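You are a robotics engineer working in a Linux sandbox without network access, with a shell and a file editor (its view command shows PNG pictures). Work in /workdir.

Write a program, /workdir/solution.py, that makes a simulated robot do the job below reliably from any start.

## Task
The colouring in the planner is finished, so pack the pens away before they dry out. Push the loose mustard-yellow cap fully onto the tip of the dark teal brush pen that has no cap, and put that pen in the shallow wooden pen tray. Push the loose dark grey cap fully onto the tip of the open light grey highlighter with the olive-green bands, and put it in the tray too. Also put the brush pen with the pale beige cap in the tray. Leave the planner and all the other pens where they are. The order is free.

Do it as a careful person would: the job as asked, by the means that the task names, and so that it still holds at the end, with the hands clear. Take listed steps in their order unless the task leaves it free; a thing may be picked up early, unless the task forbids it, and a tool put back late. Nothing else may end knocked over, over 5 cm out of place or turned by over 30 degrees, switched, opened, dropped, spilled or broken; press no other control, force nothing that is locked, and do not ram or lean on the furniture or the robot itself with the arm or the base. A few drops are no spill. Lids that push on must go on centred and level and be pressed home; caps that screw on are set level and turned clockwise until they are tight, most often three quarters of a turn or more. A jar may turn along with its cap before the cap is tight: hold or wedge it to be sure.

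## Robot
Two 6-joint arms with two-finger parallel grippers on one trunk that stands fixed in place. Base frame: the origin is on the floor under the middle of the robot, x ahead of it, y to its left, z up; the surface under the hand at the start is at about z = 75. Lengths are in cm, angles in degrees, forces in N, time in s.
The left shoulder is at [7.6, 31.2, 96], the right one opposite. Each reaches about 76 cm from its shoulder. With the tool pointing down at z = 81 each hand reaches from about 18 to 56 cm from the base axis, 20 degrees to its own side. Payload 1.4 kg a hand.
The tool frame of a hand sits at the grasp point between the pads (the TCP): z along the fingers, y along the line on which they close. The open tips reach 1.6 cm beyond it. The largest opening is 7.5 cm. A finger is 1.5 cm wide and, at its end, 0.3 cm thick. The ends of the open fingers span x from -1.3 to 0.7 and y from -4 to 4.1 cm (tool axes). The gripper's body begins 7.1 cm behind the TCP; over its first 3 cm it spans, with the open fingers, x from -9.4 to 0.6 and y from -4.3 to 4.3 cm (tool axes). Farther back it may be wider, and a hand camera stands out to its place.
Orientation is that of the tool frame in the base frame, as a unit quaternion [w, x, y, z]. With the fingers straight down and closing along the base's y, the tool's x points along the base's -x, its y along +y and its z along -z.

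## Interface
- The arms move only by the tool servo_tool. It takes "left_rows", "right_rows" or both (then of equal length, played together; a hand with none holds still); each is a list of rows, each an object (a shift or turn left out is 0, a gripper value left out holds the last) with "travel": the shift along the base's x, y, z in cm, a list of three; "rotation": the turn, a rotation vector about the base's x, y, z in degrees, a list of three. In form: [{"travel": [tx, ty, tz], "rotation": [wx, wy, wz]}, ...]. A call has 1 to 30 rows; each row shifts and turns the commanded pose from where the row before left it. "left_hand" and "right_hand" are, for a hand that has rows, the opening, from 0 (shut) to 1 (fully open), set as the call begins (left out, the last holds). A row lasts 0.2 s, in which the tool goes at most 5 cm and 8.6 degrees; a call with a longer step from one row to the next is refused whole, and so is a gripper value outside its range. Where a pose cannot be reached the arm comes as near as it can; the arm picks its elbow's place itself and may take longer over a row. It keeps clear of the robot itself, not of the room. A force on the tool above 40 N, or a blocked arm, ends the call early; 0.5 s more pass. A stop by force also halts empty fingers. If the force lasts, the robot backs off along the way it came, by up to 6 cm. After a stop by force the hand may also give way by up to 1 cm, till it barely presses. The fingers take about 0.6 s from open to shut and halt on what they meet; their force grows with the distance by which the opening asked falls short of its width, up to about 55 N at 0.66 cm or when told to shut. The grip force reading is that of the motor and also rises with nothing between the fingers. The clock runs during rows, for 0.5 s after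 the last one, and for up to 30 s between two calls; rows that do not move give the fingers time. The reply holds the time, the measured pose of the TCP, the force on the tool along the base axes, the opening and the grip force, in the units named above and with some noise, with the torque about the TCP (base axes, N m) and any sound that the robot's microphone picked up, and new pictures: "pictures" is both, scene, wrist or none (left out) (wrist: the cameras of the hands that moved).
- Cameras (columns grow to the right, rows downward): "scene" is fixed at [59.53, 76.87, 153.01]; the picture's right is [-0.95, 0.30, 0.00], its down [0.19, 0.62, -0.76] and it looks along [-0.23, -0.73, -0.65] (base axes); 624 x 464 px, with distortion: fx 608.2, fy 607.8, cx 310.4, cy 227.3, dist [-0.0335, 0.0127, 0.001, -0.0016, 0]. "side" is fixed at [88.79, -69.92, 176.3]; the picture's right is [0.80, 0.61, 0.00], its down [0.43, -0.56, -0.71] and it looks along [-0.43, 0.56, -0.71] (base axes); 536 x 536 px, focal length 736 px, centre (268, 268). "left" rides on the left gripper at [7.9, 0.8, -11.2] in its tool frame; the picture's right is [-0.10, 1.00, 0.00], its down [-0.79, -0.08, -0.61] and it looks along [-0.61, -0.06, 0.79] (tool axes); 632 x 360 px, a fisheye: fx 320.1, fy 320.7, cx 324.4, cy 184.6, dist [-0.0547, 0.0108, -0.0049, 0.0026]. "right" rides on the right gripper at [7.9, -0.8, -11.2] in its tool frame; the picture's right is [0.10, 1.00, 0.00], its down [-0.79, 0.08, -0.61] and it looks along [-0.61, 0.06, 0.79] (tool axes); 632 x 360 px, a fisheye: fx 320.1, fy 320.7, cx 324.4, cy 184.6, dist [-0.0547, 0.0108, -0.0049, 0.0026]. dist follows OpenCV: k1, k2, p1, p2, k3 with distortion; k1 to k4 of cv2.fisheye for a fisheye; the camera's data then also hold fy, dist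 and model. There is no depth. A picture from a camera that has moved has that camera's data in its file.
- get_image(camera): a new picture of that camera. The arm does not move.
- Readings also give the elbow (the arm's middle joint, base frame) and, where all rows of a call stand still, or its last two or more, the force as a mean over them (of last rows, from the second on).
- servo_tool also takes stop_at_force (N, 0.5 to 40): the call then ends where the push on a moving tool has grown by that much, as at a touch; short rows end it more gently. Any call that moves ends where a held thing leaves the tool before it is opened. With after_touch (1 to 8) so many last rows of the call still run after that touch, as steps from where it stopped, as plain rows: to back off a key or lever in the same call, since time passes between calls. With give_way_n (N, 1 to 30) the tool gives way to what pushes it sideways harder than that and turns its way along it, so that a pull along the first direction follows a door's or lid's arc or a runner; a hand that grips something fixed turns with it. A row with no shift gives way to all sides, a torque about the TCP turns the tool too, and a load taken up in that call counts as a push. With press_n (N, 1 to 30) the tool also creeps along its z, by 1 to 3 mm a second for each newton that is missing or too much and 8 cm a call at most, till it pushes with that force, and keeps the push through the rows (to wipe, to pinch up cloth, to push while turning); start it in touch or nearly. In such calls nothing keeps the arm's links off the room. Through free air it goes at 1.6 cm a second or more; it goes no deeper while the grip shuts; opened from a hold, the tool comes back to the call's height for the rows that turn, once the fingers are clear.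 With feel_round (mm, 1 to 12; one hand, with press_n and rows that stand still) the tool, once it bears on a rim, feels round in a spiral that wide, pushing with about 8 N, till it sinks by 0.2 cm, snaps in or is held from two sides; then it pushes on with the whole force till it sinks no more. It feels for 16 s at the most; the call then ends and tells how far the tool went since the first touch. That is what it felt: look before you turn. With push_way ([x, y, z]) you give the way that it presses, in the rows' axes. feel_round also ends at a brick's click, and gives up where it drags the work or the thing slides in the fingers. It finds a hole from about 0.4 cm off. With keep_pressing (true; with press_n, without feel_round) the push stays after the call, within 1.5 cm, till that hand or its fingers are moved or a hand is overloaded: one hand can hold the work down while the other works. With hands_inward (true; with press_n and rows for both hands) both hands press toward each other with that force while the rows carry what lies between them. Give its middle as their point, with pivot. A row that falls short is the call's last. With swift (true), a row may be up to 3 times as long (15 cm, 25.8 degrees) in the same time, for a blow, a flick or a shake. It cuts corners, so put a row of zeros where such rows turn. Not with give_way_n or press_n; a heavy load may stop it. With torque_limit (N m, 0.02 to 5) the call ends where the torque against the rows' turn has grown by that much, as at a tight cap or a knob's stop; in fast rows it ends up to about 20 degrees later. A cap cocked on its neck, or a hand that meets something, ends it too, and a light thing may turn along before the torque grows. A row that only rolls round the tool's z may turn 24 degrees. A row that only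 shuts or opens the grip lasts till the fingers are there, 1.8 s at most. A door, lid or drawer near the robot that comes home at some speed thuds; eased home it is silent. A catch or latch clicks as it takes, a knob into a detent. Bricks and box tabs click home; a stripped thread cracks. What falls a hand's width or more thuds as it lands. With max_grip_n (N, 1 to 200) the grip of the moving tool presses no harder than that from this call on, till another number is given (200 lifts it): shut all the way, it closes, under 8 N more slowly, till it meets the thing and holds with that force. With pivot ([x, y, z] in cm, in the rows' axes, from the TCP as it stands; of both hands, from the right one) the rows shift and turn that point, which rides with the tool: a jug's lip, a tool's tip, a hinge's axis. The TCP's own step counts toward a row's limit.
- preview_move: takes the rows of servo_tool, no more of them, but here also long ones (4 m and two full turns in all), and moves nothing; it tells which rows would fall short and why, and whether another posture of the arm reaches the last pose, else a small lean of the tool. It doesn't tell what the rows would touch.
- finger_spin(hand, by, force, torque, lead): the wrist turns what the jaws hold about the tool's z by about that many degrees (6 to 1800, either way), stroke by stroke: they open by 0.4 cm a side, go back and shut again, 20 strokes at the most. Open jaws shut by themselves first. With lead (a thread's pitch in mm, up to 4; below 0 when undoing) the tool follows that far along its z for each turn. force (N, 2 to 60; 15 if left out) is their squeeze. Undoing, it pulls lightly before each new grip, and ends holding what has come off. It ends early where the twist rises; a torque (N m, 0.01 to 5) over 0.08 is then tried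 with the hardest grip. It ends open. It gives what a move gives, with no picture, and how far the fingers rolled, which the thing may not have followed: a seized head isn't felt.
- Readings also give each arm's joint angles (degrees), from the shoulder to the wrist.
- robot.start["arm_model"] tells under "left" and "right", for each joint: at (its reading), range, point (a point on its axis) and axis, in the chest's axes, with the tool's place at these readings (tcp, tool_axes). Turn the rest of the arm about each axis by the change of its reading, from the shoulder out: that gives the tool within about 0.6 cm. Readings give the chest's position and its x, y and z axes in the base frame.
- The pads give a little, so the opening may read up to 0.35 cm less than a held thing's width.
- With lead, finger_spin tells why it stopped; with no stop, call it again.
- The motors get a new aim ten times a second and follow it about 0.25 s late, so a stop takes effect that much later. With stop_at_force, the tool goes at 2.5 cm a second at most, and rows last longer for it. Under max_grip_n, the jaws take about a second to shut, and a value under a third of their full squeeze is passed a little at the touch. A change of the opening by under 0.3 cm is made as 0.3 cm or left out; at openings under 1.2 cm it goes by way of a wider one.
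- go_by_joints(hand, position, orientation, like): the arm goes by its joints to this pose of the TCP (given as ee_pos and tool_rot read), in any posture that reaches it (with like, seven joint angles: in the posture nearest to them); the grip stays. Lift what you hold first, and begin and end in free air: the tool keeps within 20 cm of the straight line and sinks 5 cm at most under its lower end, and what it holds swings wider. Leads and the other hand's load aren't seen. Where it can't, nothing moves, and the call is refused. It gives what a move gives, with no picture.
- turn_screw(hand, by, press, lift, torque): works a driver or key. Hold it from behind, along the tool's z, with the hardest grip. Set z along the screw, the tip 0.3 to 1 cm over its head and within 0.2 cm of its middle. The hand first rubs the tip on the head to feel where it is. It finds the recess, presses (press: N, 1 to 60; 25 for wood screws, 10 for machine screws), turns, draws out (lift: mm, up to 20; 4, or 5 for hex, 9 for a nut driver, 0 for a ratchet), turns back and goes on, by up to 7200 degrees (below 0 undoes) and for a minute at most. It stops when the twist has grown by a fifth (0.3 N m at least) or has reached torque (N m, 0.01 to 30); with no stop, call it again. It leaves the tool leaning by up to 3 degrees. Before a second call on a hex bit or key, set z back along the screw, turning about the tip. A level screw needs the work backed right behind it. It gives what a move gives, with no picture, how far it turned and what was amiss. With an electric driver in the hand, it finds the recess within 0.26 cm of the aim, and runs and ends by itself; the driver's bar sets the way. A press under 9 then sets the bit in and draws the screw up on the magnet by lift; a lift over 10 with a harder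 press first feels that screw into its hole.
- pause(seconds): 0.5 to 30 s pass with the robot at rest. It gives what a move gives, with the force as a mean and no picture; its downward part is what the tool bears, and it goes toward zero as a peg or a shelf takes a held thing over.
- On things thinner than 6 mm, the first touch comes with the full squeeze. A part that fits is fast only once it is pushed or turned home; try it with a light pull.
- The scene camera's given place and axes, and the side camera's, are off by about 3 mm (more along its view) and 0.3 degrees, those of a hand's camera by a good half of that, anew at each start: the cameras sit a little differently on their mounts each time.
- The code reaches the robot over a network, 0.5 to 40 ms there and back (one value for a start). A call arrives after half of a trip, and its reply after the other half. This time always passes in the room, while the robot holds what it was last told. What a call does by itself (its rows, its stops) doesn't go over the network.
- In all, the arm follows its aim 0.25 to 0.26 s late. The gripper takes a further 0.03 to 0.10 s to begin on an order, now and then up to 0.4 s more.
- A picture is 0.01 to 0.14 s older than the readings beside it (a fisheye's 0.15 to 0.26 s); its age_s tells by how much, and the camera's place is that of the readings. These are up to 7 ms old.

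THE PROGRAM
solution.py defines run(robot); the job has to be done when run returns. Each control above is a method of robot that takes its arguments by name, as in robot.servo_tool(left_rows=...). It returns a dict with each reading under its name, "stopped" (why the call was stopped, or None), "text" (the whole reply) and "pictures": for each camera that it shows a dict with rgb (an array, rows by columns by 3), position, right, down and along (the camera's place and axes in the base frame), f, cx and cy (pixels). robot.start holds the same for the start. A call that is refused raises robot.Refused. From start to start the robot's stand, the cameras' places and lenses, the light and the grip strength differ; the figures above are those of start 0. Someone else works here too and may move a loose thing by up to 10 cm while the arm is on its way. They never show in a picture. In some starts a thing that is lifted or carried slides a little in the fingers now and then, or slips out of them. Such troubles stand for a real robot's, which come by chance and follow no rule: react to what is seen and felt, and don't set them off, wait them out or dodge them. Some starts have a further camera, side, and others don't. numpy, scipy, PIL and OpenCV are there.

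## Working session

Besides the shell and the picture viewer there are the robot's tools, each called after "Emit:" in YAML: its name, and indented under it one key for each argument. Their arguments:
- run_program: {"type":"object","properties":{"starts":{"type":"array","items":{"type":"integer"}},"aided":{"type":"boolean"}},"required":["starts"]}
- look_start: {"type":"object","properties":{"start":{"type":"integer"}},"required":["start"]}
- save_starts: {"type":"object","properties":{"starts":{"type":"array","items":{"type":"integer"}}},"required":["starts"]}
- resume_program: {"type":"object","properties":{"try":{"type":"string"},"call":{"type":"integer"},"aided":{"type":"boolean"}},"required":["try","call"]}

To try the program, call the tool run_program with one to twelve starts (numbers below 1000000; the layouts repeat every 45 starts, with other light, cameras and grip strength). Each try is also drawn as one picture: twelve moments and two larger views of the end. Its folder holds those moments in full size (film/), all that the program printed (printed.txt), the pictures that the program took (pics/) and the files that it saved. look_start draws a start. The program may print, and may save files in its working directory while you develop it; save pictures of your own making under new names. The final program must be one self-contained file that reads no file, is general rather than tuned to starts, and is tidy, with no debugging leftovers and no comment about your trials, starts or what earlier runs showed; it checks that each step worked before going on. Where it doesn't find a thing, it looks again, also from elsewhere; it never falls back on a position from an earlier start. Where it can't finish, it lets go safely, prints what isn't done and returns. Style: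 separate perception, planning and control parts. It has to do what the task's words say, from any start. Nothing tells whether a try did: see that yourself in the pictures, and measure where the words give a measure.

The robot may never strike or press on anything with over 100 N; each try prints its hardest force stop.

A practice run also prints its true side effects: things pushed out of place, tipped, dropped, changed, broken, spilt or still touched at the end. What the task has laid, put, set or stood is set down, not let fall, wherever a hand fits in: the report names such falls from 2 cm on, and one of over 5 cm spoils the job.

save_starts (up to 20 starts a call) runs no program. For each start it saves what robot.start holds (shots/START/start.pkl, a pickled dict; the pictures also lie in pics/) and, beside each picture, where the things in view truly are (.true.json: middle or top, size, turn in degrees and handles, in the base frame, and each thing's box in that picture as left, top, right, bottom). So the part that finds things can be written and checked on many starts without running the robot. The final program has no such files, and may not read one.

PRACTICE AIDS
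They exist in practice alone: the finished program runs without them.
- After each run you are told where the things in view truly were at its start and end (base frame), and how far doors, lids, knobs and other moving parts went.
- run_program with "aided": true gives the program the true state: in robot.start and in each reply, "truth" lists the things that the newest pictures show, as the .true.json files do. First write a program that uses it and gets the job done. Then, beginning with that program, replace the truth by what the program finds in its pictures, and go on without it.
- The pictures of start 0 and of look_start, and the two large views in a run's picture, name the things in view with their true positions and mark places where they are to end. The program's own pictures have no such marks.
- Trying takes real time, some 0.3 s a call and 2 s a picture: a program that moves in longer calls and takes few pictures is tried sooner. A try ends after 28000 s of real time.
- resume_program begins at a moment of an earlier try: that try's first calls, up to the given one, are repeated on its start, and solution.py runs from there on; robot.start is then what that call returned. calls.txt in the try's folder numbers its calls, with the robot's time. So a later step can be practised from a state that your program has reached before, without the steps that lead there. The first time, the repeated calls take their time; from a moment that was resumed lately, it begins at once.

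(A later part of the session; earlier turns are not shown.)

```bash
cd /workdir; cat src/e_control.py src/f_job.py
```

```text
# ======================================================================
# Control
# ======================================================================

FULL_OPENING = 7.5
DEAD_BAND = np.array([0.25, 0.55, 0.35, 0.3, 0.35, 0.33])  # by which friction keeps each joint behind its aim


class Trouble(Exception):
    """A step did not work out; the table has to be looked at again."""


class Arm:
    """One arm: its measured joint angles `q`, its commanded ones `aim`, and the rod that it holds, in tool axes."""

    def __init__(self, start, side):
        self.side, self.sign = side, 1 if side == "left" else -1
        self.kin, self.held = Kinematics(start, side), None
        self.read(start)
        self.aim = self.q

    def read(self, reply):
        tool = Rotation.from_quat(np.roll(reply[self.side + "_tool_rot"], -1)).as_matrix()
        self.q = self.kin.read_joints(np.array(reply[self.side + "_ee_pos"]), tool)
        self.opening = reply[self.side + "_grip_width"]

    @property
    def pose(self):
        return self.kin.pose(self.q)

    @property
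    def load(self):
        return self.held.carried(*self.pose)

    @property
    def grips(self):
        return -0.45 < self.opening - 2 * self.held.kind.radius < 0.55

    def rows(self, path, pace=np.inf, swing=7.5):
        """Servo rows that take the commanded pose through these joint angles, each within a pace and a swing."""
        tcps, tools, _, _ = self.kin.chain(np.vstack([self.aim, path]))
        rows = []
        for shift, spin in zip(np.diff(tcps, axis=0), turn_vector(tools[1:] @ np.swapaxes(tools[:-1], 1, 2))):
            count = int(max(norm(shift) / pace, norm(spin) / swing)) + 1
            rows += [{"travel": (shift / count).tolist(), "rotation": (spin / count).tolist()}] * count
        return rows


class Rig:
    """Both arms' motions and cameras."""

    def __init__(self, robot, scene):
        self.robot, self.scene = robot, scene
        self.arms = Arm(robot.start, "left"), Arm(robot.start, "right")

    def other(self, arm):
        return self.arms[arm is self.arms[0]]

    def read(self, reply):
        for arm in self.arms:
            arm.read(reply)
        return reply

    def play(self, paths, pace=3.5, rest=2, opening=None):
        """Run the arms' commanded poses along their paths together.  Gives what was heard meanwhile."""
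        rows = {arm: arm.rows(path, pace) for arm, path in paths.items()}
        total, heard = max(map(len, rows.values())) + rest, ""
        for first in range(0, total, 30):
            call = {arm.side + "_rows": (own + [{}] * total)[first:min(first + 30, total)] for arm, own in rows.items()}
            if opening is not None:
                call.update({arm.side + "_hand": opening / FULL_OPENING for arm in paths})
            try:
                reply = self.read(self.robot.servo_tool(**call))
            except self.robot.Refused as refusal:
                reply = {"stopped": str(refusal)}
            heard += str(reply.get("heard") or "")
            if reply["stopped"]:
                for arm in paths:
                    arm.aim = arm.q
                raise Trouble(f"a move was stopped: {reply['stopped']}")
        for arm, path in paths.items():
            arm.aim = path[-1]
        return heard

    def check_grips(self):
        """Make sure that whatever is meant to be held still is."""
        lost = [arm for arm in self.arms if arm.held and not arm.grips]
        names = " and the ".join(arm.held.kind.name for arm in lost)
        for arm in lost:
            arm.held = None
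        if lost:
            raise Trouble(f"the {names} is not between the fingers")

    def set_fingers(self, arm, opening):
        self.play({arm: [arm.aim]}, rest=3, opening=opening)

    def travel(self, arm, tcp, tool, opening=None):
        """Bring a hand to a pose over the things on the table."""
        goal = arm.kin.joints(tcp, tool)
        path = plan_path(self.scene, arm, self.other(arm), goal) if arm.kin.margin(goal) > 0 else None
        if path is None:
            raise Trouble(f"the {arm.side} hand has no free way")
        self.play({arm: path}, opening=opening)
        arm.aim = np.clip(arm.aim, arm.q - 2 * DEAD_BAND, arm.q + 2 * DEAD_BAND)
        self.check_grips()
        if np.abs(arm.q - goal).max() > 5:
            raise Trouble(f"the {arm.side} hand fell short")

    def glide(self, arm, tcp, tool, tries=1, tolerance=0.06, opening=None):
        """Move a hand straight to a pose, aiming each joint beyond its friction.  Gives how far off it ends."""
        way, extra = np.zeros(6), np.zeros(6)
        for _ in range(tries):
            start, attitude = arm.pose
            share = np.linspace(0, 1, int(norm(tcp - start) / 0.8) + 2)[:, None]
            path = arm.kin.joints(start + share * (tcp - start), turn(share * turn_vector(tool @ attitude.T)) @ attitude)
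            if arm.kin.margin(path[-1]) < 0:
                raise Trouble(f"the {arm.side} hand is at the end of its reach")
            change = path[-1] - arm.q
            extra = np.where(np.sign(change) == way, np.minimum(extra + np.abs(change), DEAD_BAND), 0)
            way = np.sign(change) * (np.abs(change) > 0.04)
            aims = path + way * (0.9 * DEAD_BAND + extra)
            self.play({arm: np.vstack([aims, *[aims[-1]] * 3, path[-1]])}, rest=0, opening=opening)
            self.check_grips()
            if norm(arm.pose[0] - tcp) < tolerance:
                break
        return arm.pose[0] - tcp

    def shift(self, arm, by, opening=None):
        tcp, tool = arm.pose
        return self.glide(arm, tcp + by, tool, opening=opening)

    def stand_by(self, arm):
        """Take a hand out of the other's way, to its own side; a load stays low over the table."""
        tcp, tool = np.array([31.0, 42.0 * arm.sign, TABLE_Z + 18]), hand_axes(direction(180 + 10 * arm.sign))
        if arm.held:
            tcp[2] += CLEAR_Z - lowest(tcp, tool, arm.held, arm.opening)
        if norm(arm.pose[0] - tcp) > 2:
            self.travel(arm, tcp, tool)

    def look(self, *arms):
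        """New views from these hands' cameras, each with the other arm masked."""
        reply = self.read(self.robot.servo_tool(**{arm.side + "_rows": [{}] for arm in arms}, pictures="wrist"))
        self.check_grips()
        views = [View(reply["pictures"][arm.side], arm.kin, arm.q, arm.opening) for arm in arms]
        for view, other in zip(views, map(self.other, arms)):
            view.hide_fingers(*other.pose, other.opening)
            view.hide_balls(other.kin.body(other.q)[FINGER_BALLS:], BODY_RADII[FINGER_BALLS:])
        return views

    def would_reach(self, paths):
        """Whether the servo would follow these paths to their ends."""
        rows = {arm.side + "_rows": arm.rows(path, swing=170) for arm, path in paths.items()}
        return "would fall short" not in self.robot.preview_move(**rows)["text"]


# ======================================================================
# The job
# ======================================================================

# The left hand's places for looking the table over, as (TCP, heading, roll, lean); the right hand's are mirrored.
SURVEY = (((25, 30, 97), 180, 0, 5), ((38, 26, 96), 180, 0, 0), ((33, 6, 95), 170, 0, 0),
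          ((33, -14, 86), 30, -50, 0), ((34, 24, 89), 110, 0, 0), ((47, 22, 91), 175, 0, -15), ((34, 20, 89), 250, 0, 0))
SURVEY_SHIFTS = ((0, 0, 0), (-2, 5, -3), (1, 2, -5), (-1, 10, -2))
ATTEMPTS = 6


class Hands:
    """The skills: taking a thing, putting it down and pushing a cap on, each checked by sight and feel."""

    def __init__(self, rig, scene):
        self.rig, self.scene = rig, scene

    def pose_at(self, arm, held, place, rolls):
        """The best pose for a hand whose load is at a resting place, with the fingertips not below the floor."""
        cost, tcp, tool = (value[0] for value in reach(self.scene, arm.kin, held, place.as_array, rolls))
        if not np.isfinite(cost):
            raise Trouble(f"the {place.kind.name} is out of the {arm.side} hand's reach there")
        tips = fingertips(tcp, tool, 2 * held.kind.radius)[:, 2].min()
        return tcp + max(self.scene.floor(place.middle) - tips, 0) * UP, tool

    def spot(self, arm, rod):
        """Look closely at a resting thing and note just where it is."""
        self.scene.rods.pop(rod.kind, None)
        rod, sureness = recognise(rod, self.rig.look(arm))
        if sureness < SURE:
            raise Trouble(f"the {rod.kind.name} does not show where it was")
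        self.scene.rods[rod.kind] = rod
        return rod

    def sight_load(self, arm, views):
        """Note how a thing now sits in the hand."""
        fit = fit_held(arm.held, *arm.pose, views)
        if fit.good:
            arm.held = fit.rod.in_hand(*arm.pose)
        return fit

    def take(self, hold):
        rig, arm, held = self.rig, hold.arm, hold.held
        rod = self.scene.rods[held.kind]
        rig.stand_by(rig.other(arm))
        tcp, tool = self.pose_at(arm, held, rod, PICK_ROLLS)
        rig.travel(arm, tcp + HOVER * UP, tool, FULL_OPENING)
        rod = self.spot(arm, rod)
        tcp, tool = self.pose_at(arm, held, rod, PICK_ROLLS)
        room = self.scene.room(rod.at(held.pad_place), rod.kind)
        rig.glide(arm, tcp + 2.2 * UP, tool, tries=2, tolerance=0.15, opening=5.0)
        rod = self.spot(arm, rod)
        tcp, tool = self.pose_at(arm, held, rod, PICK_ROLLS)
        rig.glide(arm, tcp + 1.5 * UP, tool, tries=2, tolerance=0.15, opening=np.clip(2 * room - 1.3, 1.9, 3.2))
        if rig.glide(arm, tcp - 0.15 * UP, tool, tries=3, tolerance=0.22)[2] > 0.65:
            raise Trouble(f"the fingers do not get down beside the {rod.kind.name}")
        rig.set_fingers(arm, 0.0)
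        arm.held = self.scene.rods.pop(rod.kind).in_hand(*arm.pose).centred
        rig.check_grips()
        rig.shift(arm, HOVER * UP)
        self.sight_load(arm, rig.look(arm))

    def sight_place(self, arm, place):
        """Look at the load and at its place, which goes along with the tray if it is in it."""
        view, tray = self.rig.look(arm)[0], self.scene.tray
        self.sight_load(arm, [view])
        view.hide_balls(arm.load.spine(25), np.full(25, 0.9))
        if tray.inside(place.middle) > 0:
            found, plain = find_rim([view], tray, 1.2, np.arange(-1.5, 1.6, 0.5))
            if plain < 0.05:
                raise Trouble("the tray does not show where it was")
            self.scene.move_tray(found)
            place = place.in_hand(*tray.frame).carried(*found.frame)
        if not is_bare(view, place):
            raise Trouble(f"the place for the {place.kind.name} is not free")
        return place

    def put(self, arm, place):
        rig = self.rig
        rig.stand_by(rig.other(arm))
        tcp, tool = self.pose_at(arm, arm.held, place, PUT_ROLLS)
        rig.travel(arm, tcp + HOVER * UP, tool)
        place = self.sight_place(arm, place)
        tcp, tool = self.pose_at(arm, arm.held, place, PUT_ROLLS)
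        rig.glide(arm, tcp + 2.2 * UP, tool, tries=2, tolerance=0.1)
        place = self.sight_place(arm, place)
        tcp, tool = self.pose_at(arm, arm.held, place, PUT_ROLLS)
        rig.glide(arm, tcp + 1.5 * UP, tool, tries=3)
        if rig.glide(arm, tcp - 0.15 * UP, tool, tries=3, tolerance=0.22)[2] > 0.7:
            raise Trouble(f"the {place.kind.name} does not go down")
        self.let_go(arm)
        self.scene.rods[place.kind] = place
        rig.shift(arm, HOVER * UP)
        rig.set_fingers(arm, FULL_OPENING)
        self.spot(arm, place)

    def let_go(self, arm, wider=0.8):
        held, arm.held = arm.held, None
        self.rig.set_fingers(arm, 2 * held.kind.radius + wider)

    def sight_both(self, arms):
        """The pen and the cap as the hands' cameras show them, and whether each shows to both."""
        views = self.rig.look(*arms)
        fits = [self.sight_load(arm, views) for arm in arms]
        return arms[0].load, arms[1].load, all(fit.good and fit.lengths.min() > 0.5 for fit in fits)

    def line_up(self, arms, meeting):
        """Bring the cap's mouth just in front of the pen's tip, on its axis."""
        rig, (pen_arm, cap_arm) = self.rig, arms
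        rig.stand_by(cap_arm)
        rig.travel(pen_arm, *meeting.pose(pen_arm.held, 0))
        rig.travel(cap_arm, *meeting.pose(cap_arm.held, 1, STAND_OFF))
        self.sight_both(arms)
        rig.glide(pen_arm, *meeting.pose(pen_arm.held, 0), tries=2, tolerance=0.2)
        for gap in (1.6, 0.9, 0.5, 0.3, 0.3, 0.3, 0.3):
            pen = pen_arm.load
            rig.glide(cap_arm, *Meeting(pen.front, pen.way, meeting.rolls).pose(cap_arm.held, 1, gap), tries=3)
            pen, cap, plain = self.sight_both(arms)
            aligned = norm(np.cross(cap.front - pen.front, pen.way)) < 0.08 and angle_between(pen.way, -cap.way) < 2.5
            if plain and aligned and gap < 0.6:
                return Meeting(pen.front, pen.way, meeting.rolls)
        raise Trouble(f"the {cap.kind.name} does not line up with its pen")

    def press(self, arms, meeting, rest, force):
        """Let the hands push toward each other with a force, or pull if it is below 0.  Gives what was heard."""
        paths = {arm: [q + arm.kin.strain(q, force * meeting.push(role), meeting.tip)]
                 for role, (arm, q) in enumerate(zip(arms, rest))}
        heard = self.rig.play(paths, pace=1.0, rest=2)
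        self.rig.check_grips()
        return heard

    def push_on(self, arms, pair):
        """Push the cap in one hand onto the pen in the other; the pen's hand ends with the capped pen."""
        rig, (pen_arm, cap_arm) = self.rig, arms
        meeting = next(plan_meetings(self.scene, arms, pair), None)
        if meeting is None:
            raise Trouble(f"there is no place to bring the {pair.cap.name} to its pen")
        meeting = self.line_up(arms, meeting)
        for depth in (0.6, 1.4, pair.depth - 0.1):
            rig.glide(cap_arm, *meeting.pose(cap_arm.held, 1, -depth), tries=2, tolerance=0.1)
        rest = [arm.q for arm in arms]
        for force in (3, 6, 8, 10, 12, 14, 16, 18):
            if "snap" in self.press(arms, meeting, rest, force):
                break
        for share in (0.6, 0.3, 0.0):
            self.press(arms, meeting, rest, share * force)
        before = (cap_arm.load.front - pen_arm.load.front) @ meeting.way
        self.press(arms, meeting, rest, -2.5)
        parted = (cap_arm.load.front - pen_arm.load.front) @ meeting.way - before
        self.press(arms, meeting, rest, 0.0)
        if parted > 0.6:
            rig.glide(cap_arm, *meeting.pose(cap_arm.held, 1, STAND_OFF))
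            raise Trouble(f"the {pair.cap.name} is not fast")
        pen = pen_arm.held
        pen_arm.held = Rod(pair.capped, pen.at(pair.depth - pair.cap.length), pen.way)
        self.let_go(cap_arm, 2.0)
        rig.shift(cap_arm, -3.5 * cap_arm.pose[1][:, 2])


class Job:
    """What to do next, by what is known of the table and what the hands hold."""

    def __init__(self, robot):
        self.scene = Scene()
        self.rig = Rig(robot, self.scene)
        self.hands = Hands(self.rig, self.scene)
        self.surveys, self.calibrated, self.capped = 0, False, set()

    def holder(self, kind):
        return next((arm for arm in self.rig.arms if arm.held and arm.held.kind is kind), None)

    def survey(self):
        """Look the table over with the empty hands, each time from other places."""
        shift, views = SURVEY_SHIFTS[self.surveys % len(SURVEY_SHIFTS)], []
        self.surveys += 1
        for arm in [arm for arm in self.rig.arms if not arm.held]:
            self.rig.stand_by(self.rig.other(arm))
            for tcp, heading, roll, lean in SURVEY:
                tool = hand_axes(direction(heading * arm.sign), roll * arm.sign, lean)
                self.rig.travel(arm, np.add(tcp, shift) * [1, arm.sign, 1], tool, FULL_OPENING)
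                views += self.rig.look(arm)
        if not self.calibrated:
            self.calibrated = calibrate(views) > 300
            if not self.calibrated:
                raise Trouble("the hands' views of the table do not agree")
        kinds = [BEIGE_PEN]
        for pair in PAIRS:
            kinds += [pair.capped] if pair in self.capped else [pair.pen, pair.cap]
        if views:
            self.scene.update(TableMap(views), [kind for kind in kinds if not self.holder(kind)])
        if self.scene.tray is None:
            raise Trouble("the tray is not found")

    def routes(self, kind):
        if kind not in self.scene.rods:
            raise Trouble(f"the {kind.name} is not found")
        return Routes(self.scene, [arm for arm in self.rig.arms if not arm.held], self.scene.rods[kind])

    def put_aside(self, arm, places=None, costs=None):
        """Put a hand's load down at the cheapest of these places, or else at a free one near by."""
        if places is None:
            places, costs = staging_places(self.scene, arm.load, arm.held.way[2] > 0.65)
        costs = costs + reach(self.scene, arm.kin, arm.held, places, PUT_ROLLS)[0]
        if not np.isfinite(costs.min(initial=np.inf)):
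            raise Trouble(f"there is no place to put the {arm.held.kind.name} down")
        self.hands.put(arm, places.pick(costs.argmin()))

    def advance(self, step):
        if not np.isfinite(step.cost):
            raise Trouble(f"the {step.hold.held.kind.name} cannot be reached")
        self.hands.take(step.hold)
        if step.places is not None:
            self.put_aside(step.hold.arm, step.places, step.onward)

    def cap(self, pair):
        """One step toward a capped pen."""
        arms = self.holder(pair.pen), self.holder(pair.cap)
        unsuited = [arm for arm in self.rig.arms if arm.held and not np.isfinite(capping_cost(arm.held, pair))]
        if unsuited:
            return self.put_aside(unsuited[0])
        if all(arms):
            self.hands.push_on(arms, pair)
            return self.capped.add(pair)
        free = [arm for arm in self.rig.arms if not arm.held]
        routes = [self.routes(kind) for kind in (pair.cap, pair.pen) if not self.holder(kind)]
        options = [[route.best(lambda hold: capping_cost(hold.held, pair) if hold.arm is arm else np.inf)
                    for route, arm in zip(routes, order)] for order in (free, free[::-1])]
        steps = min(options, key=lambda steps: sum(step.cost for step in steps))
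        if any(arms) and not np.isfinite(steps[0].cost):
            return self.put_aside(arms[0] or arms[1])
        self.advance(min(steps, key=lambda step: step.places is None))

    def pack(self, kind):
        """One step toward a capped pen in the tray."""
        strays = [arm for arm in self.rig.arms if arm.held and arm.held.kind is not kind]
        if strays:
            return self.put_aside(strays[0])
        arm, (places, costs) = self.holder(kind), tray_places(self.scene, kind)

        def packing_cost(hold):
            return (reach(self.scene, hold.arm.kin, hold.held, places, PUT_ROLLS)[0] + costs).min()

        if arm is None:
            self.advance(self.routes(kind).best(packing_cost))
        elif np.isfinite(packing_cost(Hold(arm, arm.held, 0))):
            self.put_aside(arm, places, costs)
        else:
            self.put_aside(arm)

    def recover(self):
        """After trouble: note what has been lost, and raise both hands."""
        for arm in self.rig.arms:
            if arm.held and not arm.grips:
                arm.held = None
        for arm in self.rig.arms:
            lift = CLEAR_Z - lowest(*arm.pose, arm.held, arm.opening)
            if lift > 0.5:
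                self.rig.shift(arm, lift * UP)

    def persist(self, done, step):
        """Take steps till something is done, looking the table over anew after each trouble."""
        troubles = 0
        for _ in range(4 * ATTEMPTS):
            try:
                if self.stale:
                    self.recover()
                    self.survey()
                    self.stale = False
                if done():
                    return
                step()
            except Trouble as trouble:
                print(f"Trouble: {trouble}.")
                self.stale, troubles = True, troubles + 1
                if troubles == ATTEMPTS:
                    return

    def work(self):
        for pair in PAIRS:
            self.persist(lambda: pair in self.capped, lambda: self.cap(pair))
            if pair in self.capped:
                self.persist(lambda: self.scene.packed(pair.capped), lambda: self.pack(pair.capped))
        self.persist(lambda: self.scene.packed(BEIGE_PEN), lambda: self.pack(BEIGE_PEN))


def run(robot):
    job = Job(robot)
    job.stale = True
    job.work()
    for arm in job.rig.arms:
        job.rig.stand_by(arm)
```

```bash
cd /workdir; cat dev/build.sh dev/tail.py dev/replay.py dev/v1.py dev/v2.py dev/lag2.py; ls runs/013_start0 | head -30
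```

```text
#!/bin/bash
cd /workdir; cat src/[a-f]_*.py "$@" > solution.py; python3 -m pyflakes solution.py 2>/dev/null | head; python3 -c "import ast;ast.parse(open('solution.py').read())"; wc -l solution.py


# ---------------- development only
import pickle, time, traceback
np.set_printoptions(suppress=True, linewidth=200, precision=2)
VERBOSE = 2
_NAMES = {"open brush pen": "ochre brush pen", "mustard cap": "ochre pen cap", "open highlighter": "olive highlighter", "grey cap": "olive highlighter cap",
          "beige-capped pen": "sand brush pen", "capped highlighter": "olive highlighter", "capped brush pen": "ochre brush pen"}
class Rec:
    def __init__(s, robot): s.r = robot; s.start = robot.start; s.log = [('start', {}, robot.start)]; s.Refused = robot.Refused; s.notes = []
    def __getattr__(s, n):
        f = getattr(s.r, n)
        def g(**k):
            o = f(**k); s.log.append((n, k, o))
            m = [l for l in o['text'].split('\n') if not l.startswith(('left_', 'right_', 'chest', 'time', 'left joints', 'right joints', 'truth', 'Picture', 'picture'))]
            if n == 'servo_tool' and (o.get('stopped') or o.get('heard') or 'short' in o['text']): say('MSG', o.get('stopped'), o.get('heard'), str(m)[:300])
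            return o
        return g
def say(*a, loud=False):
    line = f"[{len(REC.log)-1} t{REC.log[-1][2].get('time', 0):.0f}] " + ' '.join(str(x) for x in a)
    REC.notes.append(line)
    if loud: print(line)
def _truth(name):
    for t in REC.log[-1][2].get('truth', []):
        if t['name'] == _NAMES.get(name, name) and 'centre' in t: return np.array(t['centre']), t.get('yaw'), t.get('tilt')
def _fmt(r): return f"{r.kind.name} mid {r.middle} hd {heading_of(r.way):.1f} rise {np.degrees(np.arcsin(r.way[2])):.1f}"
def _wrap(cls, name, after=None, before=None):
    f = getattr(cls, name) if cls else globals()[name]
    def g(*a, **k):
        if before: before(*a, **k)
        r = f(*a, **k)
        if after: after(r, *a, **k)
        return r
    if cls: setattr(cls, name, g)
    else: globals()[name] = g
def _snap(tag, job):
    STATES.append((len(REC.log) - 1, tag, pickle.dumps(dict(err=[a.kin.error for a in job.rig.arms], aim=[a.aim for a in job.rig.arms],
        held=[a.held and (a.held.kind.name, a.held.front, a.held.way) for a in job.rig.arms], tray=job.scene.tray and (job.scene.tray.middle, job.scene.tray.heading, job.scene.tray.edge),
        rods={k.name: (r.front, r.way) for k, r in job.scene.rods.items()}, bare=np.packbits(job.scene.bare), capped=[p in job.capped for p in PAIRS]))))
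STATES = []
_wrap(Job, '__init__', after=lambda r, job, robot: globals().__setitem__('JOB', job))
_wrap(Job, 'cap', before=lambda job, p: _snap('cap', job)); _wrap(Job, 'pack', before=lambda job, p: _snap('pack', job))
_wrap(Rig, 'look', after=lambda r, *a: _snap('look', JOB))
_wrap(None, 'calibrate', after=lambda r, v: say('calibrated', r))
_wrap(Job, 'survey', after=lambda r, job: say('survey', job.scene.tray, *['\n      ' + _fmt(x) for x in job.scene.rods.values()]))
_wrap(Hands, 'take', before=lambda s, h: say('TAKE', h.held.kind.name, h.arm.side, f'back {h.held.pad_place:.1f} way', h.held.way), after=lambda r, s, h: say(' width', h.arm.opening))
_wrap(Hands, 'put', before=lambda s, a, p: say('PUT', a.side, _fmt(p)))
_wrap(Hands, 'line_up', before=lambda s, a, m: say('MEET', a[0].side, m.tip, heading_of(m.way).round(), m.way[2].round(2), np.array(m.rolls)))
_wrap(None, 'recognise', after=lambda r, rod, v: len(v) == 1 and say(' spot', _fmt(r[0]), f'sure {r[1]:.2f}', 'moved', r[0].middle - rod.middle, 'T', _truth(rod.kind.name)))
_wrap(Hands, 'sight_load', after=lambda f, s, a, v: say(' load', _fmt(f.rod), f'sup {f.support:.2f}', f.lengths, f.anchors, 'in hand', a.held.at(a.held.pad_place), f'{a.held.pad_place:.2f}', a.held.way, 'T', _truth(f.rod.kind.name)))
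_wrap(Hands, 'sight_both', after=lambda r, s, a: say(f'  gap {(r[1].front - r[0].front) @ r[0].way:.2f} miss {norm(np.cross(r[1].front - r[0].front, r[0].way)):.2f} skew {angle_between(r[0].way, -r[1].way):.1f}'))
_wrap(None, 'find_rim', after=lambda r, v, g, *a: len(v) == 1 and say(' rim', r[0].middle, f'{r[0].heading:.1f} plain {r[1]:.2f}', r[0].middle - g.middle))
_wrap(Rig, 'glide', after=lambda r, s, a, *x, **k: VERBOSE > 1 and say('   glide', a.side, r, k.get('tries',1)))
_wrap(Hands, 'press', after=lambda r, s, a, m, rest, f: say(f'  press {f:.1f} gap {(a[1].load.front - a[0].load.front) @ m.way:.2f}', r, 'strain', *[np.abs(x.aim - x.q).max().round(1) for x in a], 'dq', *[np.abs(q - x.q).max().round(1) for x, q in zip(a, rest)]))
_wrap(Trouble, '__init__', before=lambda s, t: say('TROUBLE', t))
_run = run
def run(robot):
    global REC
    REC = Rec(robot); t = time.process_time()
    try: _run(REC)
    except Exception: say(traceback.format_exc(), loud=True)
    finally:
        say('end cpu', round(time.process_time() - t), loud=True)
        open('notes.txt', 'w').write('\n'.join(REC.notes) + '\n'); pickle.dump(REC.log, open('log.pkl', 'wb')); pickle.dump(STATES, open('states.pkl', 'wb'))
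exec(open('/workdir/dev/fake.py').read())
class Stub:
    Refused=RuntimeError
    def __init__(s,start): s.start=start
    def servo_tool(s,**k): return s.reply
_cache={}
def load_run(run):
    if run not in _cache:
        _cache.clear(); d=glob.glob(f'/workdir/runs/{run}*')[0]
        _cache[run]=pickle.load(open(d+'/log.pkl','rb')),pickle.load(open(d+'/states.pkl','rb'))
    return _cache[run]
def job_at(run,n):
    log,states=load_run(run); st=pickle.loads([s for s in states if s[0]<=n][-1][2])
    stub=Stub(log[0][2]); J=Job(stub); stub.reply=log[n][2]; J.rig.read(stub.reply); S=J.scene
    for a,e,aim,h in zip(J.rig.arms,st['err'],st['aim'],st['held']):
        a.kin.error=e; a.aim=aim; a.held=h and Rod(KINDS[h[0]],h[1],h[2])
    if st['tray']: S.tray=Tray(*st['tray'])
    S.rods={KINDS[k]:Rod(KINDS[k],*v) for k,v in st['rods'].items()}
    S.bare=np.unpackbits(st['bare'])[:S.bare.size].reshape(S.bare.shape)>0; S.spacing=ndimage.distance_transform_edt(S.bare)*S.plan.step
    J.capped={p for p,c in zip(PAIRS,st['capped']) if c}
    arms=[a for a in J.rig.arms if a.side in stub.reply.get('pictures',{})]
    J.rig.check_grips=lambda:None
    return J,(J.rig.look(*arms) if arms else [])
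def show(v,rods=(),k=1,centre=None,size=None,mask=True):
    im=v.rgb[...,::-1].copy()
    if mask: im[...,2]=np.where(v.clear>0,im[...,2],np.minimum(im[...,2].astype(int)+50,255))
    im=cv2.resize(im,None,fx=k,fy=k,interpolation=cv2.INTER_CUBIC)
    for r in rods: draw_rod(im,v,r,(0,255,0),k)
    if centre is not None:
        c=(v.project(centre)*k).astype(int); im=np.pad(im,((size[1],size[1]),(size[0],size[0]),(0,0)))
        im=im[c[1]+size[1]//2:c[1]+size[1]*3//2,c[0]+size[0]//2:c[0]+size[0]*3//2]
    return np.ascontiguousarray(im)
exec(open('dev/replay.py').read())
ims=[]
for n in map(int,sys.argv[2:]):
    J,V=job_at(sys.argv[1],n); ims+=[show(v,[a.load for a in J.rig.arms if a.held]) for v in V]
mont(ims,'out/a.png',2)
exec(open('dev/replay.py').read())
ims=[]
for n in map(int,sys.argv[2:]):
    J,V=job_at(sys.argv[1],n); L=[a.load for a in J.rig.arms if a.held]; c=max(L,key=lambda r:r.kind.length).front
    for v in V: ims+=[show(v,[],2.6,c,(190,420),False),show(v,L,2.6,c,(190,420))]
mont(ims,'out/a.png',8)
__name__='x'; exec(open('dev/lag.py').read())
for run in sys.argv[1:]:
  L=lags(run); st=load_run(run)[0][0][2]
  for side in('left','right'):
    kin=Kinematics(st,side)
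    D=[l for l in L if l[0]==side and l[6]>77.8]; q0,q1,over,fin=(np.array([l[i] for l in D]) for i in(2,3,4,5))
    tcp,tool,_,_=kin.chain(q1); Ji=np.stack([(kin.read_joints(tcp+.01*e,tool)-kin.read_joints(tcp,tool))/.01 for e in np.eye(3)]+[(kin.read_joints(tcp,turn(.01*e)@tool)-kin.read_joints(tcp,tool))/.01 for e in np.eye(3)],-1)
    A=[];b=[];jj=[]
    for i in range(len(D)):
        for j in range(6):
            s=np.sign(over[i,j]-fin[i,j])
            if abs(over[i,j]-fin[i,j])>.05 and (q1-q0)[i,j]*s>.15:
                e=np.eye(6)[j]; reach=norm(tcp[i,:2]-kin.foot[:2])/40-1
                A.append(np.r_[e*s,Ji[i,j],e[1:4],e[:3]*s*reach,e[1:3]*reach]); b.append(over[i,j]-q1[i,j]); jj.append(j)
    A,b,jj=np.array(A),np.array(b),np.array(jj)
    for cols in(6,12,15,20):
        w=np.ones(len(b))
        for _ in range(10):
            x=np.linalg.lstsq(A[:,:cols]*w[:,None],b*w,rcond=None)[0]; r=b-A[:,:cols]@x; w=1/np.hypot(1,r/.15)
        print(run,side,cols,'f',x[:6],'d',x[6:12],'g',x[12:],'mad',np.array([np.median(abs(r[jj==j])) for j in range(6)]))
calls.txt
film
film.png
log.pkl
notes.txt
pics
printed.txt
solution.py
states.pkl
```

```bash
cd /workdir; cat dev/lag.py dev/fake.py; sed -n 1,140p runs/013_start0/notes.txt | cut -c1-220
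```

```text
exec(open('dev/replay.py').read())
def lags(run):
    log,states=load_run(run); st=log[0][2]; out=[]
    for side in('left','right'):
        A=Arm(st,side); tcp,tool,_,_=A.kin.chain(A.q)
        for n,(name,k,o) in enumerate(log[1:],1):
            if name!='servo_tool': continue
            q0=A.q; A.read(o); rows=k.get(side+'_rows')
            if not rows: continue
            P=[]
            for r in rows:
                tcp=tcp+r.get('travel',0); tool=turn(r.get('rotation',[0,0,0]))@tool; P.append(A.kin.read_joints(tcp,tool))
            if o.get('stopped'): tcp,tool,_,_=A.kin.chain(A.q)
            if len(rows)>3 and rows[-1]!={} and len(k)<=2: out.append((side,n,q0,A.q,P[-2],P[-1],A.kin.chain(A.q)[0][2]))
    return out
if __name__=='__main__':
  L=lags(sys.argv[1])
  for side in('left','right'):
    D=[l for l in L if l[0]==side and l[6]>78.2]; q0,q1,over,fin=(np.array([l[i] for l in D]) for i in(2,3,4,5))
    for j in range(6):
        s=f'{side} J{j+1} '
        for sg in(1,-1):
            m=((over-fin)[:,j]*sg>0.05); mv=m&((q1-q0)[:,j]*sg>0.1); lag=(over-q1)[mv,j]*sg
            s+=f' | {sg:+d} n={mv.sum()}/{m.sum()} lag {np.percentile(lag,[5,25,50,75,95])}'
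        print(s)
  for l in L:
    if l[1] in range(int(sys.argv[2]),int(sys.argv[3])): print(l[0],l[1],'q',l[3].round(),'want',l[5]-l[2],'over',l[4]-l[5],'resid',l[5]-l[3])
exec(open('/workdir/dev/load.py').read())
KINDS={k.name:k for k in(BRUSH_PEN,MUSTARD_CAP,BEIGE_PEN,HIGHLIGHTER,GREY_CAP,PAIRS[0].capped,PAIRS[1].capped)}
def scene_of(run):
    m,h,e,R,bare,sp=pickle.load(open(f'/workdir/out/scene_{run}.pkl','rb'))
    S=Scene(); S.tray=Tray(m,h,e); S.rods={KINDS[n]:Rod(KINDS[n],*v) for n,v in R.items()}; S.bare=bare; S.spacing=sp
    log,K,V=calibrated(run); A=[Arm(log[0][2],s) for s in K]
    for a in A: a.kin.error=K[a.side].error
    return S,A
[30 t75] calibrated 1136
[30 t75] survey Tray(middle=array([37.9,  0.2]), heading=np.float64(-0.5573329071958522), edge=np.float64(-2.300000000000035)) 
      open highlighter mid [ 38.58 -22.9   75.59] hd 179.6 rise -0.0 
      grey cap mid [ 44.69 -30.98  76.84] hd -38.1 rise -89.7 
      beige-capped pen mid [63.27 15.79 75.59] hd -24.1 rise 0.0 
      mustard cap mid [42.74 28.24 75.59] hd 0.3 rise -0.0 
      open brush pen mid [54.28 21.13 75.56] hd -0.3 rise -0.1
[30 t75] TAKE open highlighter right back 5.0 way [1. 0. 0.]
[32 t97]  spot open highlighter mid [ 38.72 -22.98  75.59] hd 179.3 rise -0.0 sure 1.00 moved [ 0.14 -0.07 -0.  ] T (array([ 38.8, -23. ,  75.5]), -90.0, 90)
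[34 t102]    glide right [-0.21 -0.02 -0.1 ] 2
[35 t102]  spot open highlighter mid [ 38.73 -22.92  75.6 ] hd 179.3 rise -0.1 sure 1.00 moved [0.01 0.06 0.01] T (array([ 38.8, -23. ,  75.5]), -90.0, 90)
[37 t106]    glide right [-0.14 -0.05 -0.08] 2
[40 t111]    glide right [0.15 0.11 0.34] 3
[42 t116]    glide right [-0.07  0.03 -0.2 ] 1
[43 t117]  load open highlighter mid [ 38.67 -22.74  79.82] hd 179.0 rise 0.4 sup 1.00 [1.8] 3 in hand [0.   0.04 1.08] 5.15 [ 1.    0.01 -0.01] T (array([ 38.8, -22.9,  79.7]), -90.0, 90)
[43 t117]  width 0.99
[43 t117] PUT right open highlighter mid [38.   -6.   76.05] hd 180.0 rise 0.0
[45 t120]  load open highlighter mid [38.19 -6.04 80.74] hd -179.9 rise -0.3 sup 1.00 [1.8] 3 in hand [0.   0.05 1.04] 5.14 [ 1.    0.01 -0.01] T (array([38.3, -6.2, 80.5]), -89.0, 91)
[45 t120]  rim [38.   0.1] -0.6 plain 0.17 [ 0.1 -0.1]
[47 t125]    glide right [-0.04 -0.04  0.02] 2
[48 t125]  load open highlighter mid [38.02 -6.16 78.26] hd -180.0 rise 0.5 sup 1.00 [1.8] 3 in hand [0.   0.03 1.04] 5.16 [ 1.    0.01 -0.02] T (array([38.1, -6.3, 78. ]), -90.0, 90)
[48 t125]  rim [38.   0.1] -0.6 plain 0.08 [0. 0.]
[50 t129]    glide right [-0.01 -0.05  0.03] 3
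[53 t135]    glide right [0.18 0.11 0.39] 3
[55 t139]    glide right [ 0.02 -0.03 -0.23] 1
[57 t142]  spot open highlighter mid [38.34 -5.93 76.06] hd -179.9 rise -0.0 sure 1.00 moved [0.24 0.18 0.01] T (array([38.4, -6.1, 76. ]), -90.0, 90)
[57 t142] TAKE grey cap right back 2.6 way [0.64 0.   0.77]
[59 t146]  spot grey cap mid [ 44.83 -31.34  76.82] hd -48.3 rise -89.6 sure 0.85 moved [ 0.14 -0.36 -0.03] T (array([ 45. , -30.9,  76.8]), -90.0, 0)
[61 t150]    glide right [-0.16  0.17 -0.03] 2
[62 t151]  spot grey cap mid [ 44.92 -31.21  76.8 ] hd -59.9 rise -89.6 sure 0.80 moved [ 0.09  0.13 -0.01] T (array([ 45. , -30.9,  76.8]), -90.0, 0)
[63 t156]    glide right [ 0.01  0.14 -0.01] 2
[65 t160]    glide right [ 0.08  0.05 -0.01] 3
[67 t164]    glide right [-0.01  0.04 -0.15] 1
[68 t165]  load grey cap mid [ 44.8  -31.14  81.29] hd -172.0 rise -89.3 sup 1.00 [0.8] 1 in hand [0.19 0.1  0.83] 2.11 [0.65 0.01 0.76] T (array([ 45.1, -31. ,  81. ]), -94.0, 1)
[68 t165]  width 1.01
[68 t165] TAKE open highlighter left back 5.0 way [ 0.98  0.   -0.21]
[71 t176]  spot open highlighter mid [38.24 -6.02 76.07] hd -180.0 rise -0.1 sure 1.00 moved [-0.1  -0.1   0.01] T (array([38.4, -6.1, 76. ]), -90.0, 90)
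[72 t178]    glide left [0.01 0.05 0.09] 2
[73 t179]  spot open highlighter mid [38.26 -6.03 76.08] hd -180.0 rise -0.1 sure 0.98 moved [ 0.01 -0.01  0.01] T (array([38.4, -6.1, 76. ]), -90.0, 90)
[75 t183]    glide left [ 0.05  0.08 -0.19] 2
[78 t188]    glide left [ 0.19 -0.07  0.18] 3
[80 t192]    glide left [-0.09  0.04 -0.63] 1
[81 t193]  load open highlighter mid [38.34 -5.98 79.97] hd 179.9 rise -2.1 sup 1.00 [1.8] 2 in hand [0.   0.03 1.01] 5.05 [ 0.98  0.   -0.17] T (array([38.3, -6.2, 79.7]), -90.0, 90)
[81 t193]  width 0.96
[81 t193] MEET left [37. -9. 82.] 165.0 0.26 [50. 30.]
[85 t208]  load open highlighter mid [ 42.85 -10.61  80.77] hd 165.5 rise 14.2 sup 1.00 [1.8 1.8] 3 in hand [ 0.01 -0.03  1.04] 5.01 [ 0.99  0.01 -0.16] T (array([ 42.7, -11. ,  80.6]), -86.0, 74)
[85 t208]  load grey cap mid [33.26 -7.62 83.34] hd -14.6 rise -15.5 sup 1.00 [0.  0.6] 1 in hand [0.19 0.1  0.83] 2.11 [0.65 0.01 0.76] T (array([33.4, -7.8, 83. ]), 2.0, 74)
[85 t208]   gap 2.24 miss 0.36 skew 1.4
[86 t210]    glide left [ 0.11 -0.1   0.01] 2
[87 t212]    glide right [0.04 0.01 0.04] 3
[88 t212]  load open highlighter mid [ 42.9  -10.65  80.33] hd 165.2 rise 15.2 sup 1.00 [1.8 1.8] 3 in hand [ 0.01 -0.01  1.08] 5.00 [ 0.99 -0.   -0.17] T (array([ 42.8, -11. ,  80.2]), -86.0, 73)
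[88 t212]  load grey cap mid [33.92 -7.99 82.86] hd -14.8 rise -14.6 sup 0.75 [0.  0.6] 2 in hand [0.19 0.1  0.83] 2.11 [0.65 0.01 0.76] T (array([33.9, -8.2, 82.6]), 5.0, 75)
[88 t212]   gap 1.62 miss 0.09 skew 0.5
[90 t216]    glide right [ 0.03 -0.02 -0.01] 3
[91 t217]  load open highlighter mid [ 42.9  -10.67  80.25] hd 165.3 rise 15.8 sup 1.00 [1.8 1.8] 3 in hand [0.02 0.02 1.12] 4.96 [ 0.99 -0.01 -0.17] T (array([ 42.8, -11. ,  80.2]), -86.0, 73)
[91 t217]  load grey cap mid [34.54 -8.17 82.39] hd -14.8 rise -15.0 sup 1.00 [0.6 0.4] 2 in hand [0.19 0.1  0.83] 2.11 [0.65 0.01 0.76] T (array([34.5, -8.4, 82.3]), 4.0, 74)
[91 t217]   gap 0.90 miss 0.03 skew 0.4
[94 t222]    glide right [0.12 0.07 0.06] 3
[95 t223]  load open highlighter mid [ 42.9  -10.61  80.24] hd 165.7 rise 15.9 sup 1.00 [1.8 1.8] 3 in hand [0.02 0.04 1.1 ] 4.97 [ 0.99 -0.01 -0.17] T (array([ 42.8, -11. ,  80.2]), -86.0, 73)
[95 t223]  load grey cap mid [35.05 -8.21 82.4 ] hd -14.8 rise -15.3 sup 1.00 [0.6 0.6] 2 in hand [0.19 0.1  0.83] 2.11 [0.65 0.01 0.76] T (array([35.1, -8.5, 82.3]), 2.0, 74)
[95 t223]   gap 0.41 miss 0.12 skew 0.3
[98 t228]    glide right [-0.01 -0.04 -0.06] 3
[99 t229]  load open highlighter mid [ 42.76 -10.72  80.1 ] hd 163.8 rise 17.7 sup 1.00 [1.8 1.8] 5 in hand [0.05 0.06 1.24] 5.03 [ 0.98 -0.02 -0.21] T (array([ 42.8, -11. ,  80.2]), -86.0, 73)
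[99 t229]  load grey cap mid [35.13 -8.39 82.19] hd -14.8 rise -15.6 sup 1.00 [0.6 0.6] 2 in hand [0.19 0.1  0.83] 2.11 [0.65 0.01 0.76] T (array([35.1, -8.7, 82.1]), 3.0, 73)
[99 t229]   gap 0.18 miss 0.17 skew 2.3
[102 t234]    glide right [ 0.08 -0.07  0.03] 3
[103 t235]  load open highlighter mid [ 42.79 -10.72  80.08] hd 164.1 rise 17.4 sup 1.00 [1.8 1.8] 4 in hand [0.05 0.05 1.26] 5.01 [ 0.98 -0.02 -0.2 ] T (array([ 42.8, -10.9,  80.2]), -86.0, 73)
[103 t235]  load grey cap mid [35.2  -8.26 82.39] hd -16.6 rise -17.2 sup 1.00 [0.6 0.6] 2 in hand [0.19 0.1  0.83] 2.11 [0.65 0.01 0.76] T (array([35.2, -8.5, 82.4]), -1.0, 72)
[103 t235]   gap 0.26 miss 0.11 skew 0.4
[106 t241]    glide right [ 0.16 -0.02  0.11] 3
[107 t241]  load open highlighter mid [ 42.75 -10.7   80.07] hd 163.7 rise 18.0 sup 1.00 [1.8 1.8] 5 in hand [0.06 0.06 1.25] 5.06 [ 0.98 -0.02 -0.22] T (array([ 42.8, -10.9,  80.1]), -86.0, 73)
[107 t241]  load grey cap mid [35.27 -8.24 82.43] hd -16.4 rise -16.4 sup 1.00 [0.6 0.6] 2 in hand [0.19 0.1  0.83] 2.11 [0.65 0.01 0.76] T (array([35.3, -8.5, 82.4]), -1.0, 72)
[107 t241]   gap 0.16 miss 0.11 skew 1.0
[110 t247]    glide right [-0.01 -0.06 -0.01] 3
[111 t248]  load open highlighter mid [ 42.73 -10.66  80.08] hd 163.7 rise 18.0 sup 1.00 [1.8 1.8] 5 in hand [0.05 0.07 1.23] 5.08 [ 0.98 -0.02 -0.22] T (array([ 42.8, -10.9,  80.1]), -86.0, 73)
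[111 t248]  load grey cap mid [35.16 -8.23 82.41] hd -17.0 rise -17.3 sup 1.00 [0.6 0.6] 2 in hand [0.19 0.1  0.83] 2.11 [0.65 0.01 0.76] T (array([35.2, -8.5, 82.3]), -2.0, 71)
[111 t248]   gap 0.27 miss 0.09 skew 0.1
[111 t248] TROUBLE the grey cap does not line up with its pen
[112 t250]    glide left [-0.27  0.   -0.58] 1
[112 t250] survey Tray(middle=array([38. ,  0.1]), heading=np.float64(-0.5573329071958522), edge=np.float64(-2.300000000000035)) 
      beige-capped pen mid [63.27 15.79 75.59] hd -24.1 rise 0.0 
      mustard cap mid [42.74 28.24 75.59] hd 0.3 rise -0.0 
      open brush pen mid [54.28 21.13 75.56] hd -0.3 rise -0.1
[112 t250] MEET left [37. -9. 82.] 165.0 0.26 [50. 30.]
[118 t271]  load open highlighter mid [ 42.78 -10.48  80.7 ] hd 165.1 rise 13.9 sup 1.00 [1.8 1.8] 3 in hand [0.01 0.01 1.03] 5.12 [ 0.98 -0.01 -0.2 ] T (array([ 42.9, -10.8,  80.6]), -88.0, 76)
[118 t271]  load grey cap mid [33.04 -7.71 83.34] hd -14.9 rise -15.5 sup 1.00 [0.  0.6] 1 in hand [0.19 0.1  0.83] 2.11 [0.65 0.01 0.76] T (array([33.2, -7.9, 83. ]), -3.0, 74)
[118 t271]   gap 2.33 miss 0.03 skew 1.7
[120 t275]    glide left [-0.01  0.01 -0.04] 2
[123 t280]    glide right [ 0.14 -0.04  0.09] 3
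[124 t281]  load open highlighter mid [ 42.75 -10.54  80.32] hd 165.1 rise 14.7 sup 0.94 [1.8 1.6] 3 in hand [0.01 0.01 1.05] 5.12 [ 0.98 -0.01 -0.19] T (array([ 42.8, -10.8,  80.2]), -87.0, 75)
[124 t281]  load grey cap mid [33.8  -8.1  83.29] hd -15.9 rise -14.0 sup 0.75 [0.  0.6] 2 in hand [0.19 0.1  0.83] 2.11 [0.65 0.01 0.76] T (array([33.9, -8.2, 82.6]), -1.0, 74)
[124 t281]   gap 1.47 miss 0.19 skew 0.8
[127 t286]    glide right [0.12 0.14 0.24] 3
[128 t287]  load open highlighter mid [ 42.74 -10.53  80.33] hd 165.2 rise 14.7 sup 0.94 [1.8 1.6] 3 in hand [0.01 0.01 1.04] 5.13 [ 0.98 -0.01 -0.19] T (array([ 42.8, -10.8,  80.2]), -87.0, 75)
[128 t287]  load grey cap mid [34.39 -7.87 82.71] hd -14.7 rise -14.6 sup 1.00 [0.6 0.4] 2 in hand [0.19 0.1  0.83] 2.11 [0.65 0.01 0.76] T (array([34.5, -8.2, 82.5]), -2.0, 75)
[128 t287]   gap 0.86 miss 0.30 skew 0.1
[131 t293]    glide right [0.12 0.02 0.02] 3
[132 t293]  load open highlighter mid [ 42.72 -10.54  80.3 ] hd 165.1 rise 14.8 sup 0.94 [1.8 1.6] 3 in hand [0.01 0.01 1.07] 5.12 [ 0.98 -0.01 -0.19] T (array([ 42.8, -10.8,  80.2]), -87.0, 75)
[132 t293]  load grey cap mid [34.73 -8.11 82.35] hd -15.1 rise -14.5 sup 1.00 [0.6 0.4] 2 in hand [0.19 0.1  0.83] 2.11 [0.65 0.01 0.76] T (array([34.9, -8.4, 82.2]), -1.0, 75)
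[132 t293]   gap 0.41 miss 0.08 skew 0.3
[135 t299]    glide right [ 0.03 -0.1   0.04] 3
[136 t300]  load open highlighter mid [ 42.75 -10.54  80.32] hd 165.4 rise 14.5 sup 0.94 [1.8 1.6] 3 in hand [ 0.01 -0.01  1.06] 5.11 [ 0.98 -0.01 -0.18] T (array([ 42.8, -10.8,  80.2]), -87.0, 75)
[136 t300]  load grey cap mid [34.8  -8.26 82.33] hd -14.6 rise -15.1 sup 1.00 [0.6 0.4] 2 in hand [0.19 0.1  0.83] 2.11 [0.65 0.01 0.76] T (array([34.9, -8.5, 82.2]), -1.0, 74)
[136 t300]   gap 0.29 miss 0.10 skew 0.6
[138 t303]    glide right [ 0.01 -0.05  0.01] 3
[139 t304]  load open highlighter mid [ 42.74 -10.53  80.31] hd 165.0 rise 14.9 sup 0.94 [1.8 1.6] 3 in hand [ 0.01 -0.    1.05] 5.11 [ 0.98 -0.01 -0.2 ] T (array([ 42.8, -10.8,  80.2]), -87.0, 75)
[139 t304]  load grey cap mid [34.84 -8.24 82.27] hd -14.6 rise -14.2 sup 1.00 [0.6 0.4] 2 in hand [0.19 0.1  0.83] 2.11 [0.65 0.01 0.76] T (array([35. , -8.5, 82.1]), 0.0, 75)
[139 t304]   gap 0.25 miss 0.10 skew 0.6
[142 t309]    glide right [0.06 0.   0.05] 3
[143 t310]  load open highlighter mid [ 42.72 -10.53  80.28] hd 165.0 rise 15.2 sup 1.00 [1.8 1.8] 4 in hand [0.01 0.01 1.07] 5.12 [ 0.98 -0.01 -0.2 ] T (array([ 42.8, -10.8,  80.2]), -87.0, 75)
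[143 t310]  load grey cap mid [34.92 -8.15 82.37] hd -15.2 rise -14.3 sup 1.00 [0.6 0.4] 2 in hand [0.19 0.1  0.83] 2.11 [0.65 0.01 0.76] T (array([35. , -8.4, 82.2]), -2.0, 74)
[143 t310]   gap 0.24 miss 0.07 skew 0.4
[146 t316]    glide right [ 0.07 -0.04  0.02] 3
[147 t316]  load open highlighter mid [ 42.73 -10.55  80.3 ] hd 165.2 rise 14.7 sup 0.94 [1.8 1.6] 3 in hand [0.02 0.   1.09] 5.11 [ 0.98 -0.01 -0.19] T (array([ 42.8, -10.8,  80.2]), -87.0, 75)
[147 t316]  load grey cap mid [34.86 -8.17 82.32] hd -14.7 rise -16.1 sup 1.00 [0.4 0.4] 2 in hand [0.19 0.1  0.83] 2.11 [0.65 0.01 0.76] T (array([35. , -8.4, 82.1]), -2.0, 74)
[147 t316]   gap 0.24 miss 0.07 skew 0.9
[147 t316] TROUBLE the grey cap does not line up with its pen
[148 t318]    glide left [-0.09  0.16 -0.52] 1
[148 t318] survey Tray(middle=array([38. ,  0.1]), heading=np.float64(-0.5573329071958522), edge=np.float64(-2.300000000000035)) 
      beige-capped pen mid [63.27 15.79 75.59] hd -24.1 rise 0.0 
      mustard cap mid [42.74 28.24 75.59] hd 0.3 rise -0.0 
      open brush pen mid [54.28 21.13 75.56] hd -0.3 rise -0.1
[148 t318] MEET left [37. -9. 82.] 165.0 0.26 [50. 30.]
[154 t340]  load open highlighter mid [ 43.   -10.66  81.13] hd 164.8 rise 14.0 sup 1.00 [1.8 1.8] 3 in hand [ 0.01 -0.02  1.04] 5.10 [ 0.98  0.   -0.19] T (array([ 43., -11.,  81.]), -88.0, 75)
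[154 t340]  load grey cap mid [33.04 -8.   83.27] hd -15.2 rise -15.6 sup 1.00 [0.  0.6] 1 in hand [0.19 0.1  0.83] 2.11 [0.65 0.01 0.76] T (array([33.2, -8.3, 82.9]), -5.0, 74)
[154 t340]   gap 2.36 miss 0.54 skew 1.6
[156 t343]    glide left [-0.05 -0.05 -0.05] 2
[159 t349]    glide right [-0.01  0.05  0.04] 3
[160 t349]  load open highlighter mid [ 42.74 -10.61  80.28] hd 164.9 rise 15.6 sup 1.00 [1.8 1.8] 3 in hand [0.02 0.   1.08] 5.09 [ 0.98 -0.   -0.2 ] T (array([ 42.7, -10.9,  80.2]), -86.0, 74)
[160 t349]  load grey cap mid [33.72 -7.92 82.83] hd -15.3 rise -14.9 sup 1.00 [0.2 0.6] 2 in hand [0.19 0.1  0.83] 2.11 [0.65 0.01 0.76] T (array([33.8, -8.2, 82.6]), -4.0, 74)
[160 t349]   gap 1.66 miss 0.06 skew 0.4
[163 t355]    glide right [ 0.06  0.03 -0.01] 3
[164 t356]  load open highlighter mid [ 42.75 -10.62  80.3 ] hd 165.1 rise 15.3 sup 0.94 [1.8 1.6] 3 in hand [ 0.02 -0.    1.08] 5.09 [ 0.98 -0.01 -0.19] T (array([ 42.8, -10.9,  80.2]), -86.0, 74)
[164 t356]  load grey cap mid [34.32 -7.98 82.49] hd -14.7 rise -15.8 sup 1.00 [0.6 0.4] 2 in hand [0.19 0.1  0.83] 2.11 [0.65 0.01 0.76] T (array([34.4, -8.3, 82.3]), -4.0, 73)
[164 t356]   gap 0.86 miss 0.07 skew 0.5
[167 t361]    glide right [-0.    0.11  0.2 ] 3
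[168 t362]  load open highlighter mid [ 42.73 -10.56  80.27] hd 165.2 rise 16.2 sup 1.00 [1.8 1.8] 4 in hand [0.01 0.05 1.06] 5.13 [ 0.98 -0.02 -0.2 ] T (array([ 42.8, -10.9,  80.2]), -87.0, 74)
[168 t362]  load grey cap mid [34.78 -8.14 82.56] hd -15.3 rise -13.9 sup 1.00 [0.8 0.6] 2 in hand [-0.06 -0.02  1.05] 2.02 [0.67 0.01 0.75] T (array([34.9, -8.5, 82.4]), -4.0, 74)
[168 t362]   gap 0.61 miss 0.30 skew 2.3
[171 t367]    glide right [0.01 0.01 0.07] 3
```

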